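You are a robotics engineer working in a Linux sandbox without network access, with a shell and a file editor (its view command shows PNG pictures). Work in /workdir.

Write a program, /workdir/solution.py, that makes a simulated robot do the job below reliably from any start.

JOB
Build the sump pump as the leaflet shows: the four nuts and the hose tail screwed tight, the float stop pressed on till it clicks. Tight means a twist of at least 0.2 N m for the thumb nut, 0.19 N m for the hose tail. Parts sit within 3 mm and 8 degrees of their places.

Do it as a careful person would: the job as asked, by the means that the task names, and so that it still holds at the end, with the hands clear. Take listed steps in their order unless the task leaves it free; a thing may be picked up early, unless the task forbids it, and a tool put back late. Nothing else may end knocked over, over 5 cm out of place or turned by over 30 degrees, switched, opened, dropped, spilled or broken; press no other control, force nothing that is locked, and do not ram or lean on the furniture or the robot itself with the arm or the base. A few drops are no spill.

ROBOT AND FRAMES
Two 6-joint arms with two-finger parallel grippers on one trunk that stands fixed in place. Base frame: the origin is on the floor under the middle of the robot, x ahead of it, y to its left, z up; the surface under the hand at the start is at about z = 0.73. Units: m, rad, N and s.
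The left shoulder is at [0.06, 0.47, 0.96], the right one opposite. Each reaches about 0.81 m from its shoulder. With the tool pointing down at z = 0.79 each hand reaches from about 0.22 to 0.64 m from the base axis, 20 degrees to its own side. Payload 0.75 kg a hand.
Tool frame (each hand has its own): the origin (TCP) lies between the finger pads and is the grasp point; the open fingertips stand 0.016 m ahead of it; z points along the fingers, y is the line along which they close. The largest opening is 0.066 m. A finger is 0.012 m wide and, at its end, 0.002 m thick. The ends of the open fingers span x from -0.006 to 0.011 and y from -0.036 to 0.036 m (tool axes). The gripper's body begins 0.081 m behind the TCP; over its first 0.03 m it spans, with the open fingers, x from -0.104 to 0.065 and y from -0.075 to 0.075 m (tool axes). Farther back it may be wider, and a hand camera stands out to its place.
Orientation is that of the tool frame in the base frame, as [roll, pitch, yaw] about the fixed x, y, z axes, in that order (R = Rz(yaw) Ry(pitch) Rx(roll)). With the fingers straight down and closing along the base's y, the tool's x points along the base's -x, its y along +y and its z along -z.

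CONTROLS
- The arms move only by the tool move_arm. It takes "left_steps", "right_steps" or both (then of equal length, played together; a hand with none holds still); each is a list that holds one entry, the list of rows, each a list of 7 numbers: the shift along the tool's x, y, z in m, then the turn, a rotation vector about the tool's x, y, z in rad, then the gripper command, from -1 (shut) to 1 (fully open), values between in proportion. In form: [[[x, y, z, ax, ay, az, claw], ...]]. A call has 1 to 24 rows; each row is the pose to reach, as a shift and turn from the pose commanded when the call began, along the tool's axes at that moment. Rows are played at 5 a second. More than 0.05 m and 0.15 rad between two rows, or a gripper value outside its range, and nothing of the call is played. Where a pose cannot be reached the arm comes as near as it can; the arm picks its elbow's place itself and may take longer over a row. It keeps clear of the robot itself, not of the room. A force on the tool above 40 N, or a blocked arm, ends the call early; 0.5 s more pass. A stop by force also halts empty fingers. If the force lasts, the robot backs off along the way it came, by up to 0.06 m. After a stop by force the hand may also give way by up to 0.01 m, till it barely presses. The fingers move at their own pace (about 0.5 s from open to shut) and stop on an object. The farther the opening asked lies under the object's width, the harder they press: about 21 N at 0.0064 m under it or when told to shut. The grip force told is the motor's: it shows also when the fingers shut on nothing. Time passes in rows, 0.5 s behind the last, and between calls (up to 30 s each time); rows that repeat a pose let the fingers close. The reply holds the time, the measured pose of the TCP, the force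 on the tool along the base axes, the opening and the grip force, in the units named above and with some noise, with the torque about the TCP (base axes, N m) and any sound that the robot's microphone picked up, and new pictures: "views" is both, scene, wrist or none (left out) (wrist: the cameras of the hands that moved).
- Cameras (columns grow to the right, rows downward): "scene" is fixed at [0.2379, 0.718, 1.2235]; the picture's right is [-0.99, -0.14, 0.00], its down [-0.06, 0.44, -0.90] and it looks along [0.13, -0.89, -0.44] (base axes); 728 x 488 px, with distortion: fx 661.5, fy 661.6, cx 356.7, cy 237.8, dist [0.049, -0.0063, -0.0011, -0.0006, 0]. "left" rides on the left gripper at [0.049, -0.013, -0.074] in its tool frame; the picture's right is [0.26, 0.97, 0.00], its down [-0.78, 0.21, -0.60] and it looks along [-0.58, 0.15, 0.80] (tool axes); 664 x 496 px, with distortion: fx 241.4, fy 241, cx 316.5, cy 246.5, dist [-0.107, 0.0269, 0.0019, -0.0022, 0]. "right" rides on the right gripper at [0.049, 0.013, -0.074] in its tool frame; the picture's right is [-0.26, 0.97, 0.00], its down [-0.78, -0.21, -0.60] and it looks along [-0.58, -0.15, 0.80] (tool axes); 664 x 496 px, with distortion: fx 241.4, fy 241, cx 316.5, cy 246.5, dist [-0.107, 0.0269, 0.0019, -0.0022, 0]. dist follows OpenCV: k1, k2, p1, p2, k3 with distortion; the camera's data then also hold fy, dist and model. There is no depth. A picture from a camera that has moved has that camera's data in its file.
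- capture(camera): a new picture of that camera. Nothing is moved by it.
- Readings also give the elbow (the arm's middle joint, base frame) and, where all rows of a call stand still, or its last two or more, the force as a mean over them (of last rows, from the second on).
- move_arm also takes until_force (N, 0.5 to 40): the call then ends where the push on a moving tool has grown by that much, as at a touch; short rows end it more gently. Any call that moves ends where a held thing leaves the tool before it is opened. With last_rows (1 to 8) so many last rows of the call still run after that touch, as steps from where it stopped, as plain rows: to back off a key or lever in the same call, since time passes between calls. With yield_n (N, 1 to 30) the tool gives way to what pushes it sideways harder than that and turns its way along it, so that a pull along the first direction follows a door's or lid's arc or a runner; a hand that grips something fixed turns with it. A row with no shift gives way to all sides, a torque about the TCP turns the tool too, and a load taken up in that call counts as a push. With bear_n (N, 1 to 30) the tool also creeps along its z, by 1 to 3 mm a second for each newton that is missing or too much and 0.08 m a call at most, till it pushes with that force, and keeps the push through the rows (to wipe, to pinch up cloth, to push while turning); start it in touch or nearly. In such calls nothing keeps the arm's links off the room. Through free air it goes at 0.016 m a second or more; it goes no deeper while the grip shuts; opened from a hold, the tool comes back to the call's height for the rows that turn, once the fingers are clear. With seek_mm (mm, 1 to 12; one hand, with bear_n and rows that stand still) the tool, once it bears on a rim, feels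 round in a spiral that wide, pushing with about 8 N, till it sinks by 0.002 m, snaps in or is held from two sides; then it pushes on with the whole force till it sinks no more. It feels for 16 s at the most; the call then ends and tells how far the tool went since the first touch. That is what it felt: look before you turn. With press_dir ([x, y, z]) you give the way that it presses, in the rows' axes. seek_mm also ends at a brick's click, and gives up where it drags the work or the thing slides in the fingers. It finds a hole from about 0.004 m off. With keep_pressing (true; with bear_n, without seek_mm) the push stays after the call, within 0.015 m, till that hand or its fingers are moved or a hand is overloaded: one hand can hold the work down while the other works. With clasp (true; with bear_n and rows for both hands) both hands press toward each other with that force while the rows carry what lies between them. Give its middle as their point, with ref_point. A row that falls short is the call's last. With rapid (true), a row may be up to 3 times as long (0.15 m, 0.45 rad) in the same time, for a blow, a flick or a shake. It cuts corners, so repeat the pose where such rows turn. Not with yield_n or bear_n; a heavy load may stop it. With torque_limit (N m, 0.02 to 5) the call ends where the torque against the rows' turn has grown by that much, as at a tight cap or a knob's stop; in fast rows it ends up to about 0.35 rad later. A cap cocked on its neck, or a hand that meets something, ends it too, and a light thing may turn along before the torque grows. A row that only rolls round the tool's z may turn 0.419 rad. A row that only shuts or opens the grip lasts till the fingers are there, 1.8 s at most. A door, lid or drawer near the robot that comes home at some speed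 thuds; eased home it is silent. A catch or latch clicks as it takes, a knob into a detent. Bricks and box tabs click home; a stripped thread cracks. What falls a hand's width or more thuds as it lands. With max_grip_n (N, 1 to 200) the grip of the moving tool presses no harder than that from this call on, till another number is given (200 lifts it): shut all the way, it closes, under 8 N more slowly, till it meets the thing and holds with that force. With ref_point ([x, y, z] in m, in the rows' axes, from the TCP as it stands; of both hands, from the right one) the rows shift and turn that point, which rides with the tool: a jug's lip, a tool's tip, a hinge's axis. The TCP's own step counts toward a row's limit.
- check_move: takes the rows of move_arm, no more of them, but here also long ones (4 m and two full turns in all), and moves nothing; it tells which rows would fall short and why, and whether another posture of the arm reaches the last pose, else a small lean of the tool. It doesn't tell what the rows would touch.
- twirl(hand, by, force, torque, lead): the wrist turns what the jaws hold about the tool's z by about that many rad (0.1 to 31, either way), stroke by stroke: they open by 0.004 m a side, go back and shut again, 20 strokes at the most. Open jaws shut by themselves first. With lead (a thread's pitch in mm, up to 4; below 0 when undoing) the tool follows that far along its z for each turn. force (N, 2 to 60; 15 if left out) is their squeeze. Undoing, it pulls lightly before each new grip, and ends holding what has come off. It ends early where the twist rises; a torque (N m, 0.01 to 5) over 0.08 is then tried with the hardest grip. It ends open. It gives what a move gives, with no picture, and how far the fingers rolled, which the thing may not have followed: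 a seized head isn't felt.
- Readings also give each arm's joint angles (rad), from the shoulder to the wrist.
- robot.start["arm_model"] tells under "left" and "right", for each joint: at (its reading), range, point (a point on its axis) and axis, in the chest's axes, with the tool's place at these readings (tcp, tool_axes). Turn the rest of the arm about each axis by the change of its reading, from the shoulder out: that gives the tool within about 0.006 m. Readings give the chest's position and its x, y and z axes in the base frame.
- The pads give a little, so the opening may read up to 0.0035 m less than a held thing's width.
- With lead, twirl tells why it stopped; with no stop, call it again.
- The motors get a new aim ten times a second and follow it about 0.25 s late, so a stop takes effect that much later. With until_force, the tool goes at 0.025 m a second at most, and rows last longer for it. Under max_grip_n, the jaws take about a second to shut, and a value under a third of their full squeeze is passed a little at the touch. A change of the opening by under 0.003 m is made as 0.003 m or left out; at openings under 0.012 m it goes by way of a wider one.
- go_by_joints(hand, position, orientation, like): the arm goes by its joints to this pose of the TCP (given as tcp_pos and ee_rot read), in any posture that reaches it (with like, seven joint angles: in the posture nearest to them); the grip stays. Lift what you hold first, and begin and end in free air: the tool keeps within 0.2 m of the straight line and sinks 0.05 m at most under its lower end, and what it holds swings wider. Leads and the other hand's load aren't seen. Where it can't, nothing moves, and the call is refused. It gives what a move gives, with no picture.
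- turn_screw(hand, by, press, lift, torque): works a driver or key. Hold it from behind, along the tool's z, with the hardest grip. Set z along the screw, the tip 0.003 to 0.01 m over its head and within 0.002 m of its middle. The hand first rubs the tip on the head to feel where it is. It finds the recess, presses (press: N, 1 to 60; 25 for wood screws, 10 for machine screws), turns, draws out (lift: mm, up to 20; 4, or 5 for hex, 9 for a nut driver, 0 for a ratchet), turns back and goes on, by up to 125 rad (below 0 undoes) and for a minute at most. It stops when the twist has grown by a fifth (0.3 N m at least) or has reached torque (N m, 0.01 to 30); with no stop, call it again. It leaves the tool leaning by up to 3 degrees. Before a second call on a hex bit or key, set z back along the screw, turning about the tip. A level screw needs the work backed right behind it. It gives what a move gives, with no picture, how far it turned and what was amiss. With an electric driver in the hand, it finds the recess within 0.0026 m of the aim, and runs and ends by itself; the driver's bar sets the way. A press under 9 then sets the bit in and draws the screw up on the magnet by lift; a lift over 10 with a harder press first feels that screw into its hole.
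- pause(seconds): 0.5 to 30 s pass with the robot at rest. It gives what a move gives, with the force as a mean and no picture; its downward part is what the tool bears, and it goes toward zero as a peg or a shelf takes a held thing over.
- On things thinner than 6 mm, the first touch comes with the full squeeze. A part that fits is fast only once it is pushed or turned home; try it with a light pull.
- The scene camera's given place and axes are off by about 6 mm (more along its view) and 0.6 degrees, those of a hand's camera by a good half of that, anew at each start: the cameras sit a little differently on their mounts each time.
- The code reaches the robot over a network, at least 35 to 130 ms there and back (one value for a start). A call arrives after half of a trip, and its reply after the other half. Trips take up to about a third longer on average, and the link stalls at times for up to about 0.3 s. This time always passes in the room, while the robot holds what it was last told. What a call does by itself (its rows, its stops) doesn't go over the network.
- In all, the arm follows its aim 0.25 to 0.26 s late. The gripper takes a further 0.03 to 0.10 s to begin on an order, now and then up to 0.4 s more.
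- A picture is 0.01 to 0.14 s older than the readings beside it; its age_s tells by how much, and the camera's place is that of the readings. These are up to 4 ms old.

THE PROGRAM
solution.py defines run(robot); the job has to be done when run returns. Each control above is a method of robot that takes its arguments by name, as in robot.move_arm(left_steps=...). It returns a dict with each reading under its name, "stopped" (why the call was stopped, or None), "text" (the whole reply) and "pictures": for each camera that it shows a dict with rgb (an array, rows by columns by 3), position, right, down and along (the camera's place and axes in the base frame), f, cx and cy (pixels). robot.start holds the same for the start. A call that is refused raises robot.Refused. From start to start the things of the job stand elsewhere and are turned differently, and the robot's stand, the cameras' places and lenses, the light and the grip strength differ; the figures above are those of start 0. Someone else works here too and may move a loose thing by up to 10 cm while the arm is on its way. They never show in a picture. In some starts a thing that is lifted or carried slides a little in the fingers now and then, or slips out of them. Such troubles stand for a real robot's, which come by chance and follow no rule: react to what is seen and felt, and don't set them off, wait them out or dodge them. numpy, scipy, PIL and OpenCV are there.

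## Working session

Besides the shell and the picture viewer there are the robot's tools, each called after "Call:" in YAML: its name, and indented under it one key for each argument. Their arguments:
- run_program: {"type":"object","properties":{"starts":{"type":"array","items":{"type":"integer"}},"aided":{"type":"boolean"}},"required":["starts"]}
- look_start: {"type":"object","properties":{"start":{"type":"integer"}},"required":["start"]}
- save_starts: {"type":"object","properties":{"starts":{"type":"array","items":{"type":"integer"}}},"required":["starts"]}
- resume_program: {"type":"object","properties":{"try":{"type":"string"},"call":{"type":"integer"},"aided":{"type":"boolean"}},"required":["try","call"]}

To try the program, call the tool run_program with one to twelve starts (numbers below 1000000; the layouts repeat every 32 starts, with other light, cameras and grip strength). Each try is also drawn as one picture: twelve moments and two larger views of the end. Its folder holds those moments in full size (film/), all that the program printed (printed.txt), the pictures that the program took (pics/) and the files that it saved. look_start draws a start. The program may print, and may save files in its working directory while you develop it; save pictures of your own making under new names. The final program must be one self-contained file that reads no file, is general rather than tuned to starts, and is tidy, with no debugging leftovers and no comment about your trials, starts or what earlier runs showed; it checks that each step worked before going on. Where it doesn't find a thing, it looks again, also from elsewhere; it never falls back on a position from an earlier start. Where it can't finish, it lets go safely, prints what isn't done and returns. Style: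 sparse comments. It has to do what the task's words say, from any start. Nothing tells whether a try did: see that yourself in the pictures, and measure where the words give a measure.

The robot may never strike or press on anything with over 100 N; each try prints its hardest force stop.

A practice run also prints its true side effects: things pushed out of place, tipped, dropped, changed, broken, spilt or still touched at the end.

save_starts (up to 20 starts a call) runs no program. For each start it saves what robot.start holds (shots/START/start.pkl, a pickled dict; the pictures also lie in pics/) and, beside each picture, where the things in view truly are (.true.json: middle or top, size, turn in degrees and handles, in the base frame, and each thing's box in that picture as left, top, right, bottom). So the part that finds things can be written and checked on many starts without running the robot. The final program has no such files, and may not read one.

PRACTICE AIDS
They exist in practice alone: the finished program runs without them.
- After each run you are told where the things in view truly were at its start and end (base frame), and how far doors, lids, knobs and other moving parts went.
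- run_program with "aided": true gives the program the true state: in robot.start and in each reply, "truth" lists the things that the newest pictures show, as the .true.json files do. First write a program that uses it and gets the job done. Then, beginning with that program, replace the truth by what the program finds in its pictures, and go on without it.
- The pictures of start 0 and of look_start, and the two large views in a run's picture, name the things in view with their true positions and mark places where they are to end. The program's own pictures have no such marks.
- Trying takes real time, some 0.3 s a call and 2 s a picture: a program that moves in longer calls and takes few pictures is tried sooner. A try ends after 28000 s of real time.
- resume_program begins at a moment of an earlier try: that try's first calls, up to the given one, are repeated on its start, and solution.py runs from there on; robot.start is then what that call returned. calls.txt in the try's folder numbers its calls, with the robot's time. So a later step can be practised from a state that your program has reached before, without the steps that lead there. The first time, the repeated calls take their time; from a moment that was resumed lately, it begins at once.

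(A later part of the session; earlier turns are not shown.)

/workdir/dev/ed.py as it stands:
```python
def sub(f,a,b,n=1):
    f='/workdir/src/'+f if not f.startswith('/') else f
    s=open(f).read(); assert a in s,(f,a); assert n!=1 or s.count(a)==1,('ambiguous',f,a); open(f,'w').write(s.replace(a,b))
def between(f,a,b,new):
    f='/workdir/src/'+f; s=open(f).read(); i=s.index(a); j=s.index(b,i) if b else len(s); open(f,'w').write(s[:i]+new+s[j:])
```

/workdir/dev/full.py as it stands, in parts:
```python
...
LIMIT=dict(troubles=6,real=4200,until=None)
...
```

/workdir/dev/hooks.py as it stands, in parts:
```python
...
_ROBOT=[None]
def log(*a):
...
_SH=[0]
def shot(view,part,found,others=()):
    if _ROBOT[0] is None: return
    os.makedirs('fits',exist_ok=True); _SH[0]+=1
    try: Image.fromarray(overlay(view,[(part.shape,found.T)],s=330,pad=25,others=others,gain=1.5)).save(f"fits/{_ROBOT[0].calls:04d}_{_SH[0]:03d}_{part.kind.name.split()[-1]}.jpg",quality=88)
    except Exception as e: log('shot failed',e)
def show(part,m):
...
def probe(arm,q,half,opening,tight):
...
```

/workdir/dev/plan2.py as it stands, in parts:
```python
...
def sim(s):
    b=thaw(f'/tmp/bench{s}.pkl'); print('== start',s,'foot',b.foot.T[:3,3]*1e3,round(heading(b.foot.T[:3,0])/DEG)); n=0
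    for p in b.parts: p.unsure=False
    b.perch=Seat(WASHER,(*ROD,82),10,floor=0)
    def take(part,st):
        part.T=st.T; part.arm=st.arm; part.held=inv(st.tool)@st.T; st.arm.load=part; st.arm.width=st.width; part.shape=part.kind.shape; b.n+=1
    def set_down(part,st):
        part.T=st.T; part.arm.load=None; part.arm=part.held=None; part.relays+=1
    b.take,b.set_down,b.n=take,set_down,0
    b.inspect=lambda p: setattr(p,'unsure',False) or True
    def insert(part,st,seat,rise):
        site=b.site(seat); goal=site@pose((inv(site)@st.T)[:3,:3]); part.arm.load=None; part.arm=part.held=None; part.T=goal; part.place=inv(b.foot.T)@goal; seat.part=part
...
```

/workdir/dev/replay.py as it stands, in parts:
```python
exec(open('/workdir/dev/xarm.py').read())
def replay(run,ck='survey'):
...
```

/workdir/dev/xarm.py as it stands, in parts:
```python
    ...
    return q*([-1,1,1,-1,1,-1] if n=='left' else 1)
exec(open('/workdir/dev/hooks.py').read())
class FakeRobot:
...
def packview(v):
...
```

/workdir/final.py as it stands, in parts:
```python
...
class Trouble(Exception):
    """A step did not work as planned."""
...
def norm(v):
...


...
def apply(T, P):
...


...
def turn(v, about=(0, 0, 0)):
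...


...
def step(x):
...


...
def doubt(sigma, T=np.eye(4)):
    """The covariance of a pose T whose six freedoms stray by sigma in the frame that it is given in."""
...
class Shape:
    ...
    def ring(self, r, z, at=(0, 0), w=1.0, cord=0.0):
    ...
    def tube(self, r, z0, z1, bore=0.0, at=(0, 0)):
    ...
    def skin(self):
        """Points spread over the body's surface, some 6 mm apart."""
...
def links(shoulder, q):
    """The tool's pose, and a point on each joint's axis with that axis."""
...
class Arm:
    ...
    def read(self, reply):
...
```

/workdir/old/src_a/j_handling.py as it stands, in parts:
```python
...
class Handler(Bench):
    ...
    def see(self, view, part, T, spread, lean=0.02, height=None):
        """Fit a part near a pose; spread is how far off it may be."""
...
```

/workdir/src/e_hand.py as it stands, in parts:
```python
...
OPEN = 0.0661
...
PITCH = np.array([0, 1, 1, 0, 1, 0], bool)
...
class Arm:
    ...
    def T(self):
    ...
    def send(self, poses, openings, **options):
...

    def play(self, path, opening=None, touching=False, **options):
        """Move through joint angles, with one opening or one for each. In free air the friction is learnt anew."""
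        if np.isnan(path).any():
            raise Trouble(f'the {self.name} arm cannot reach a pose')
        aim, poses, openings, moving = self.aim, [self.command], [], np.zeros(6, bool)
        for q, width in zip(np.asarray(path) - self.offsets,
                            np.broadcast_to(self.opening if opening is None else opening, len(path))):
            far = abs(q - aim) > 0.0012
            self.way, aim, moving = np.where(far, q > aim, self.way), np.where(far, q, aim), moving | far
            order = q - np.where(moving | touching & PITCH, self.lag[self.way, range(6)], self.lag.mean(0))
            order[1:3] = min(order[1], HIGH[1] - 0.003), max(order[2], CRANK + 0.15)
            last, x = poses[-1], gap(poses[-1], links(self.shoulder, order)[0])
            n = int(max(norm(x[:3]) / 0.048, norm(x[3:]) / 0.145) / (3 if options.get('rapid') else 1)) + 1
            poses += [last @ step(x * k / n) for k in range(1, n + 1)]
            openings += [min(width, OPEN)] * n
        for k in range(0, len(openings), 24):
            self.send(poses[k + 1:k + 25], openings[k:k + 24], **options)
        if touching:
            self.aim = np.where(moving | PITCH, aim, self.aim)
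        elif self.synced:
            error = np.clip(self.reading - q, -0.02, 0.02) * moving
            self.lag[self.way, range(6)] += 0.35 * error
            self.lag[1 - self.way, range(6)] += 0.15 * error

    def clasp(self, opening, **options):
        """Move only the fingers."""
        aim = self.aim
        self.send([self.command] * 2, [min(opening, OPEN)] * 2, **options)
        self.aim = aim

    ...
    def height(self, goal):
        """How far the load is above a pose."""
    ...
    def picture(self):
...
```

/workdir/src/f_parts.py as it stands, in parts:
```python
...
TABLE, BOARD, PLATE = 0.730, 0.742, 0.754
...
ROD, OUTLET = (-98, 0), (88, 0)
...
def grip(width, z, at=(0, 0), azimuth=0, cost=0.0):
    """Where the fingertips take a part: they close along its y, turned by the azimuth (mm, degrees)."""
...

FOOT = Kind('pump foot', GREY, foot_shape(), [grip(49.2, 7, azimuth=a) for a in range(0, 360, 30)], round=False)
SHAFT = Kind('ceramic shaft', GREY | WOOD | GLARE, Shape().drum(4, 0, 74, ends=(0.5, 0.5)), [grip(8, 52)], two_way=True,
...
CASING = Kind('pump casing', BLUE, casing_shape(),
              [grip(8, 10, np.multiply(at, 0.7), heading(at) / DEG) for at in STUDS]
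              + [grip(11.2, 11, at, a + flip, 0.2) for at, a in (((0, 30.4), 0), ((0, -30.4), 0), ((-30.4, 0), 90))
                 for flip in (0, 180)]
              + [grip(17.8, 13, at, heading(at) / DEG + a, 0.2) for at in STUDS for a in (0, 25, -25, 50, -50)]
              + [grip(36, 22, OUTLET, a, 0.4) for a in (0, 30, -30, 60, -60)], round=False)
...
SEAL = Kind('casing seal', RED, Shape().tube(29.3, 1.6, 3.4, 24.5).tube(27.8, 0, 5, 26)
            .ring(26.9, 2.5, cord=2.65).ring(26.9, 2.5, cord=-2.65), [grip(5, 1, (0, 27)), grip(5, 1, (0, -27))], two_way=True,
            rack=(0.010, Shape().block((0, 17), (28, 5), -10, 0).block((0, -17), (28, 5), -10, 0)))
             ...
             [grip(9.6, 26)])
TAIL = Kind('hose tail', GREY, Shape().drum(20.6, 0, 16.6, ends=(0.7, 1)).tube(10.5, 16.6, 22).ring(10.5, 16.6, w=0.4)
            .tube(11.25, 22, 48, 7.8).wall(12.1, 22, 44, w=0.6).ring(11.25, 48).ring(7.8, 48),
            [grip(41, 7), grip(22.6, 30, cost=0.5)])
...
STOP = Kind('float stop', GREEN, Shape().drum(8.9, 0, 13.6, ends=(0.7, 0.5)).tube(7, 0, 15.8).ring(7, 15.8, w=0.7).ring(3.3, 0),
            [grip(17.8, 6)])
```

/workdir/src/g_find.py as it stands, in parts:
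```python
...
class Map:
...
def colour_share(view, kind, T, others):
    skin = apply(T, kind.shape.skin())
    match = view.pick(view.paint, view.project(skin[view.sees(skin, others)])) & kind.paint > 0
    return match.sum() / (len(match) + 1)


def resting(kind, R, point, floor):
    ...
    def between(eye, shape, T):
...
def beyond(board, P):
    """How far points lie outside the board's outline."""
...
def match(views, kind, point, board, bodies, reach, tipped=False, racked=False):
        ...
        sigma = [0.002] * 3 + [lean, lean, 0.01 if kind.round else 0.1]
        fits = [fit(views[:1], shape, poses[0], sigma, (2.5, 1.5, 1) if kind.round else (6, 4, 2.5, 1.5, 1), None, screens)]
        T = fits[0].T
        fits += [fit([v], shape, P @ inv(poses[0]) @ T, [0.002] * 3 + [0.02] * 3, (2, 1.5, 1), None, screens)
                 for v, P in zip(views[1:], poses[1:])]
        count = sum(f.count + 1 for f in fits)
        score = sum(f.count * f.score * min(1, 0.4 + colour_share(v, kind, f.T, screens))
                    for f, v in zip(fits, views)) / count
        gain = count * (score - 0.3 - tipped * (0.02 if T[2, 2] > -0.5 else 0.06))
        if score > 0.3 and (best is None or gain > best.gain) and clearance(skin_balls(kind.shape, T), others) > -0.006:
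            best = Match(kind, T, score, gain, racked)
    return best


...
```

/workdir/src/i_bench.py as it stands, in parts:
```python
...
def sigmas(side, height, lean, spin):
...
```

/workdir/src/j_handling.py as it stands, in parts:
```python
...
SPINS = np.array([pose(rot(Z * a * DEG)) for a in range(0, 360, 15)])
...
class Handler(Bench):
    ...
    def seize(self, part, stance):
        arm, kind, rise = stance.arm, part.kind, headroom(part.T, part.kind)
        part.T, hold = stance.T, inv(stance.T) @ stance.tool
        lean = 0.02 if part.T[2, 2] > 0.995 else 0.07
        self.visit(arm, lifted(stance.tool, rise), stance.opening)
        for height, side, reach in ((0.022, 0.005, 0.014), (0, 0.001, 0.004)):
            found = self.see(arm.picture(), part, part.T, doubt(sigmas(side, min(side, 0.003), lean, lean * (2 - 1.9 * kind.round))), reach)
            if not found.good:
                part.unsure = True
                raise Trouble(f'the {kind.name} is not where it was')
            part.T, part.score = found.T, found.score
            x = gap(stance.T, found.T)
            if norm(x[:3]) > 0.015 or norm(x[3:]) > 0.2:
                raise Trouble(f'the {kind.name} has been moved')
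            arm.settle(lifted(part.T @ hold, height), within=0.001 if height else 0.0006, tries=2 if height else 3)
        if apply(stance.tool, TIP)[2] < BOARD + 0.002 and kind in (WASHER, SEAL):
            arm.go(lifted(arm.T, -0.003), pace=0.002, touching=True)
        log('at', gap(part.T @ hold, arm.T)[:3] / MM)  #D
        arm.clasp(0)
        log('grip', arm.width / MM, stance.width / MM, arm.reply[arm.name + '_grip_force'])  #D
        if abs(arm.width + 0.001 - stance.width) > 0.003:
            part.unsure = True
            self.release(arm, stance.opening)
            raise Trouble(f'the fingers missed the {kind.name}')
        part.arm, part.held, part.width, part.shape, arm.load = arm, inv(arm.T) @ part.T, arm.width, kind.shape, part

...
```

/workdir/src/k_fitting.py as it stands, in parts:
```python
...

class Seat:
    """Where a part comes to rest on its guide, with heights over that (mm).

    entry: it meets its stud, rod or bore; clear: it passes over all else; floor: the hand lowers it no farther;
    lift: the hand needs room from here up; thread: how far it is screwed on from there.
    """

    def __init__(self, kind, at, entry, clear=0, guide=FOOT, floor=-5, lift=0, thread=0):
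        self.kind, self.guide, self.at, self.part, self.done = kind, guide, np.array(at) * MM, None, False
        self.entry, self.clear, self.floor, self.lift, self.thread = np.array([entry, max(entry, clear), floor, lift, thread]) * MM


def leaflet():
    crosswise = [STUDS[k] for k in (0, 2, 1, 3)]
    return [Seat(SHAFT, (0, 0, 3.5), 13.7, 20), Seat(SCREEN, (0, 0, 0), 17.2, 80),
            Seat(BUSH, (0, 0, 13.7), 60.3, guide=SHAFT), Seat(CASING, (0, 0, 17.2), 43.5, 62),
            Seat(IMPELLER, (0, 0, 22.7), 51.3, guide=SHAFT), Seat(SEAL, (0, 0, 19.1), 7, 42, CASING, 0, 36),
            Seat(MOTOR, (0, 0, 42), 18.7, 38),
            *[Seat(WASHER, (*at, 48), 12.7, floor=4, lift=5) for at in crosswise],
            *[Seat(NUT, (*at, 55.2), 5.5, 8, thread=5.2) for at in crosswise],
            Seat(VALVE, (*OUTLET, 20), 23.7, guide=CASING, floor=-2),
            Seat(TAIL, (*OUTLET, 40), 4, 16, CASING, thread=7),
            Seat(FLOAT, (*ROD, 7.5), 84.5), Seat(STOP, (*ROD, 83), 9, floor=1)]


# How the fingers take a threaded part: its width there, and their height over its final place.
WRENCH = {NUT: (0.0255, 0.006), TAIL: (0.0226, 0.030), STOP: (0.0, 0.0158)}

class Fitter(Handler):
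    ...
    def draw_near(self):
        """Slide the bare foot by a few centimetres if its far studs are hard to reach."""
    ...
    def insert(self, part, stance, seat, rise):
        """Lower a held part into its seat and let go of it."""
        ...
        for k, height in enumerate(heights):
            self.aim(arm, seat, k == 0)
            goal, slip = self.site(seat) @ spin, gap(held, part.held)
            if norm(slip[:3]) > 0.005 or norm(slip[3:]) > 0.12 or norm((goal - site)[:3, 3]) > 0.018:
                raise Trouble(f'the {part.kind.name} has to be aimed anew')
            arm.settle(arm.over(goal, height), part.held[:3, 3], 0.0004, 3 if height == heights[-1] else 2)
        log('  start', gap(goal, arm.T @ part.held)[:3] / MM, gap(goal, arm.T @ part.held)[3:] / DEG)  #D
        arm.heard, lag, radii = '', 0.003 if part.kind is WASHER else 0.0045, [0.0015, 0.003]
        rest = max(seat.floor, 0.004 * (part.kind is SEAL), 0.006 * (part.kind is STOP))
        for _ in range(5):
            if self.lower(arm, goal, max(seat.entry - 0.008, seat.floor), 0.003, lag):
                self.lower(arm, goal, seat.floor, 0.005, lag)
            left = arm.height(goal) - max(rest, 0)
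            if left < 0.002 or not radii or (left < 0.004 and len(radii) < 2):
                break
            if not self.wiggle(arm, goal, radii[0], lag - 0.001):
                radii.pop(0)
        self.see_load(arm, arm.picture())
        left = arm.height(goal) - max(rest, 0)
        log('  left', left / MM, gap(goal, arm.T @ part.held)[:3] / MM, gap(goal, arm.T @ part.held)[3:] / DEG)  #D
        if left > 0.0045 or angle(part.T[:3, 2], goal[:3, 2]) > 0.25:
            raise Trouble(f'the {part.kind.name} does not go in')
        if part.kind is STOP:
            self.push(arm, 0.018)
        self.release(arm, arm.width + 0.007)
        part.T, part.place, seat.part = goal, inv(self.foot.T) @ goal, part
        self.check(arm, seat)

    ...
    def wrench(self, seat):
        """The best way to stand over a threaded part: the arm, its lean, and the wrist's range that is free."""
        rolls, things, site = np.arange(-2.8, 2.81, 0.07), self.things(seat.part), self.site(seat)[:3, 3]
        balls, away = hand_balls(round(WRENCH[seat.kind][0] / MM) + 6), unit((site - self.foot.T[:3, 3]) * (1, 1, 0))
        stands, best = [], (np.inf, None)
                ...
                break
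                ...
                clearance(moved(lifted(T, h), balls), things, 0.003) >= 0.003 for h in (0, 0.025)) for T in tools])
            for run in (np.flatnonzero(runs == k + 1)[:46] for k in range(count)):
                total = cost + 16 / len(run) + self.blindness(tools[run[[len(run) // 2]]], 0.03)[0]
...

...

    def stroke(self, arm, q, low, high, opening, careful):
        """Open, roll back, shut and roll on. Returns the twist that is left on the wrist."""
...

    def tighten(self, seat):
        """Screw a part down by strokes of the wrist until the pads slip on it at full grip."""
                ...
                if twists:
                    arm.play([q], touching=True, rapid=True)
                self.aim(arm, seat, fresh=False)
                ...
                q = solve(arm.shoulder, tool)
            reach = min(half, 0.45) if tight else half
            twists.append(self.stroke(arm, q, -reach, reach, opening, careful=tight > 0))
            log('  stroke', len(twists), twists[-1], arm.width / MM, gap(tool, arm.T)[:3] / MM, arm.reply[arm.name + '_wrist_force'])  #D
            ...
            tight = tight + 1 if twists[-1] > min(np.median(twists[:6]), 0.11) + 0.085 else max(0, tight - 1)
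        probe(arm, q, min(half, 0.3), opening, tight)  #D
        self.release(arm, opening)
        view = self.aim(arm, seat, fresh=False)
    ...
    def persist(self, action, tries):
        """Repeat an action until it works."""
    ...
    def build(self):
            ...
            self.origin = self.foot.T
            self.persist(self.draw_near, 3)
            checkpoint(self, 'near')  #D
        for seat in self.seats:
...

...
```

```bash
cd /workdir && python3 - <<'EOF'
import sys; sys.path.insert(0,'/workdir/dev')
from ed import *
sub('f_parts.py',"[grip(49.2, 7, azimuth=a)","[grip(52.6, 7, azimuth=a)")
sub('f_parts.py',""".tube(10.5, 16.6, 22).ring(10.5, 16.6, w=0.4)""",""".tube(10.5, 16.6, 22)""")
# floors
sub('g_find.py',"""        gain = count * (score - 0.3 - tipped * (0.02 if T[2, 2] > -0.5 else 0.06))
""","""        skin = apply(T, kind.shape.skin())
        afloat = skin[:, 2].min() > BOARD - 0.005 and beyond(board, skin.mean(0)) > 0.007
        sunk = ((beyond(board, skin) < -0.005) & (skin[:, 2] < BOARD - 0.007)).any()
        gain = count * (score - 0.3 - tipped * (0.02 if T[2, 2] > -0.5 else 0.06) - 0.1 * (afloat or sunk))
""")
# arm
between('e_hand.py',"    def play(self","    def clasp(self",'''    def drive(self, orders, openings, **options):
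        """Command these joint angles one after the other, in rows that are short enough."""
        poses, widths = [self.command], []
        for order, width in zip(orders, np.broadcast_to(openings, len(orders))):
            order[1:3] = min(order[1], HIGH[1] - 0.003), max(order[2], CRANK + 0.15)
            last, x = poses[-1], gap(poses[-1], links(self.shoulder, order)[0])
            n = int(max(norm(x[:3]) / 0.048, norm(x[3:]) / 0.145) / (3 if options.get('rapid') else 1)) + 1
            poses += [last @ step(x * k / n) for k in range(1, n + 1)]
            widths += [min(width, OPEN)] * n
        for k in range(0, len(widths), 24):
            self.send(poses[k + 1:k + 25], widths[k:k + 24], **options)

    def play(self, path, opening=None, touching=False):
        """Move through joint angles. In free air the friction is learnt anew."""
        if np.isnan(path).any():
            raise Trouble(f'the {self.name} arm cannot reach a pose')
        aim, orders, moving = self.aim, [], np.zeros(6, bool)
        for q in np.asarray(path) - self.offsets:
            far = abs(q - aim) > 0.0012
            self.way, aim, moving = np.where(far, q > aim, self.way), np.where(far, q, aim), moving | far
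            orders.append(q - np.where(moving | touching & PITCH, self.lag[self.way, range(6)], self.lag.mean(0)))
        self.drive(orders, self.opening if opening is None else opening)
        if touching:
            self.aim = np.where(moving | PITCH, aim, self.aim)
        elif self.synced:
            error = np.clip(self.reading - q, -0.02, 0.02) * moving
            self.lag[self.way, range(6)] += 0.35 * error
            self.lag[1 - self.way, range(6)] += 0.15 * error

    def roll(self, q, rolls, openings):
        """Roll the wrist briskly about joint angles q; the other joints are led back to q while the fingers are open."""
        far = abs(q - self.q) > 0.002
        self.way = np.where(far, q > self.q, self.way)
        lags = [np.where(far & (width > 0), self.lag[self.way, range(6)], self.lag.mean(0)) for width in openings]
        self.drive(q - self.offsets - lags + np.outer(rolls, np.eye(6)[5]), openings, rapid=True)

''')
between('k_fitting.py',"    def stroke(self","    def tighten(self",'''    def stroke(self, arm, q, reach, opening, careful):
        """Open, roll back, shut and roll on. Returns the twist that is left on the wrist."""
        if careful:
            arm.clasp(opening)
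            arm.roll(q, [-reach], [opening])
            arm.clasp(0)
            arm.roll(q, [reach] * 2, [0] * 2)
        else:
            arm.roll(q, [arm.q[5] - q[5]] + [-reach] * 4 + [reach] * 2, [opening] * 3 + [0] * 4)
        return -arm.moment @ arm.T[:3, 2]

''')
sub('k_fitting.py',"arm.play([q], touching=True, rapid=True)","arm.roll(q, [0], [opening])")
sub('k_fitting.py',"""            reach = min(half, 0.45) if tight else half
            twists.append(self.stroke(arm, q, -reach, reach, opening, careful=tight > 0))""","""            twists.append(self.stroke(arm, q, min(half, 0.45) if tight else half, opening, careful=tight > 0))""")
sub('k_fitting.py',"        probe(arm, q, min(half, 0.3), opening, tight)  #D\n","")
sub('k_fitting.py',"np.flatnonzero(runs == k + 1)[:46]","np.flatnonzero(runs == k + 1)[:42]")
sub('k_fitting.py',"NUT: (0.0255, 0.006)","NUT: (0.0255, 0.0045)")
# loose
between('k_fitting.py',"class Seat:","def leaflet",'''class Seat:
    """Where a part comes to rest on its guide, with heights over that (mm).

    entry: it meets its stud, rod or bore; clear: it passes over all else; lift: the hand needs room from here up;
    loose: it may be let go; floor: the hand lowers it no farther; thread: how far it is screwed on from there.
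    """

    def __init__(self, kind, at, entry, clear=0, guide=FOOT, lift=0, loose=4.5, floor=-5, thread=0):
        self.kind, self.guide, self.at, self.part, self.done = kind, guide, np.array(at) * MM, None, False
        self.entry, self.clear, self.lift = entry * MM, max(entry, clear) * MM, lift * MM
        self.loose, self.floor, self.thread = loose * MM, floor * MM, thread * MM


''')
sub('k_fitting.py',"Seat(SEAL, (0, 0, 19.1), 7, 42, CASING, 0, 36)","Seat(SEAL, (0, 0, 19.1), 7, 42, CASING, 36, 8.5, 0)")
sub('k_fitting.py',"12.7, floor=4, lift=5)","12.7, lift=5, loose=10.4, floor=4)")
sub('k_fitting.py',"Seat(TAIL, (*OUTLET, 40), 4, 16, CASING, thread=7)","Seat(TAIL, (*OUTLET, 39), 5, 17, CASING, thread=6)")
sub('k_fitting.py',"9, floor=1)]","9, loose=10.5, floor=1)]")
sub('k_fitting.py',"""        rest = max(seat.floor, 0.004 * (part.kind is SEAL), 0.006 * (part.kind is STOP))
""","")
sub('k_fitting.py',"""            left = arm.height(goal) - max(rest, 0)
            if left < 0.002 or not radii or (left < 0.004 and len(radii) < 2):""","""            left = arm.height(goal) - seat.loose
            if left < -0.0025 or not radii or (left < -0.0005 and len(radii) < 2):""")
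sub('k_fitting.py',"""        left = arm.height(goal) - max(rest, 0)
        log('  left', left / MM,""","""        left = arm.height(goal) - max(seat.loose, (seat.entry - 0.008) * (self.failures > 1))
        log('  left', left / MM,""")
sub('k_fitting.py',"if left > 0.0045 or angle","if left > 0 or angle")
# non fatal draw
sub('k_fitting.py',"""            self.persist(self.draw_near, 3)
""","""            self.persist(lambda: self.failures < 3 and self.draw_near(), 5)
""")
# seize guesses
sub('j_handling.py',"""            found = self.see(arm.picture(), part, part.T, doubt(sigmas(side, min(side, 0.003), lean, lean * (2 - 1.9 * kind.round))), reach)
""","""            cov = doubt(sigmas(side, min(side, 0.003), lean, lean * (2 - 1.9 * kind.round)))
            guesses = [part.T @ turn(lean * S[:3, 0], kind.shape.middle) for S in SPINS[::6] if lean > 0.05]
            found = self.see(arm.picture(), part, part.T, cov, reach, guesses=guesses)
""")
sub('/workdir/dev/hooks.py',"""    os.makedirs('fits',exist_ok=True); _SH[0]+=1
""","""    os.makedirs('fits',exist_ok=True); _SH[0]+=1
    with open('fits.pkl','ab') as f: pickle.dump(dict(call=_ROBOT[0].calls,kind=part.kind.name,P=found.T,score=found.score,**packview(view)),f)
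""")
EOF
grep -n "rapid\|options" src/*.py | grep -v "def \|options = \|options\.\|in options\|(options" | cut -c1-160
```

```text
src/e_hand.py:111:        reply = self.robot.move_arm(**{self.name + '_steps': [rows]}, **options)
src/e_hand.py:129:            self.send(poses[k + 1:k + 25], widths[k:k + 24], **options)
src/e_hand.py:153:        self.drive(q - self.offsets - lags + np.outer(rolls, np.eye(6)[5]), openings, rapid=True)
src/e_hand.py:158:        self.send([self.command] * 2, [min(opening, OPEN)] * 2, **options)
src/e_hand.py:168:        self.play(self.line(T, pace), **options)
src/i_bench.py:51:        T = arm.viewpoint(point, self.obstacles(), distance, along, **options)
src/i_bench.py:133:            part.T, part.unsure = options[first], part.unsure or proof[first] - proof[second] < 15
```

```bash
cd /workdir && cat > solution.py <<'EOF'
exec(open('/workdir/dev/full.py').read())
LIMIT.update(troubles=8,real=4500)
EOF
export OMP_NUM_THREADS=1; python3 - <<'EOF'
import sys; sys.path.insert(0,'/workdir/dev')
from ed import *
sub('/workdir/dev/plan2.py',"b.perch=Seat(WASHER,(*ROD,82),10,floor=0)","b.perch=Seat(WASHER,(*ROD,82),10,floor=0); b.seats=leaflet()")
EOF
timeout 500 python3 dev/plan2.py 11 2>&1 | tail -12 | cut -c1-160
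```

```text
PLAN check valve 0.5 direct take left 0.0 at [361.8,312.1,742.5] grasp 0 lean 0 w 10 put left 0.5 at [387.3,60.2,791.5] grasp 0 lean 0 w 10
PLAN check valve 0.5 direct take - put left 0.5 at [387.3,60.2,791.5] grasp 0 lean 0 w 10
PLAN hose tail 0.0 direct take left 0.0 at [331.7,153.,739.5] grasp 0 lean 0 w 41 put left 0.0 at [387.3,60.2,810.5] grasp 0 lean 0 w 41
PLAN hose tail 0.0 direct take - put left 0.0 at [387.3,60.2,810.5] grasp 0 lean 0 w 41
WRENCH hose tail left 0.00 -160.43 4.01 164.44
PLAN switch float 0.0 direct take right 0.0 at [509.8,-137.5,739.6] grasp 0 lean 0 w 42 put right 0.0 at [324.7,-114.9,761.4] grasp 0 lean 0 w 42
PLAN switch float 0.0 direct take - put right 0.0 at [324.7,-114.9,761.4] grasp 0 lean 0 w 42
PLAN float stop 0.3 direct take right 0.0 at [498.9,-50.1,742.1] grasp 12 lean 12 w 18 put right 0.0 at [324.8,-115.1,836.9] grasp 12 lean 12 w 18
PLAN float stop 0.0 direct take - put right 0.0 at [324.8,-115.1,836.9] grasp 12 lean 12 w 18
WRENCH float stop right 0.00 -160.43 4.01 164.44
takes 21
total time 31.12872815132141
```

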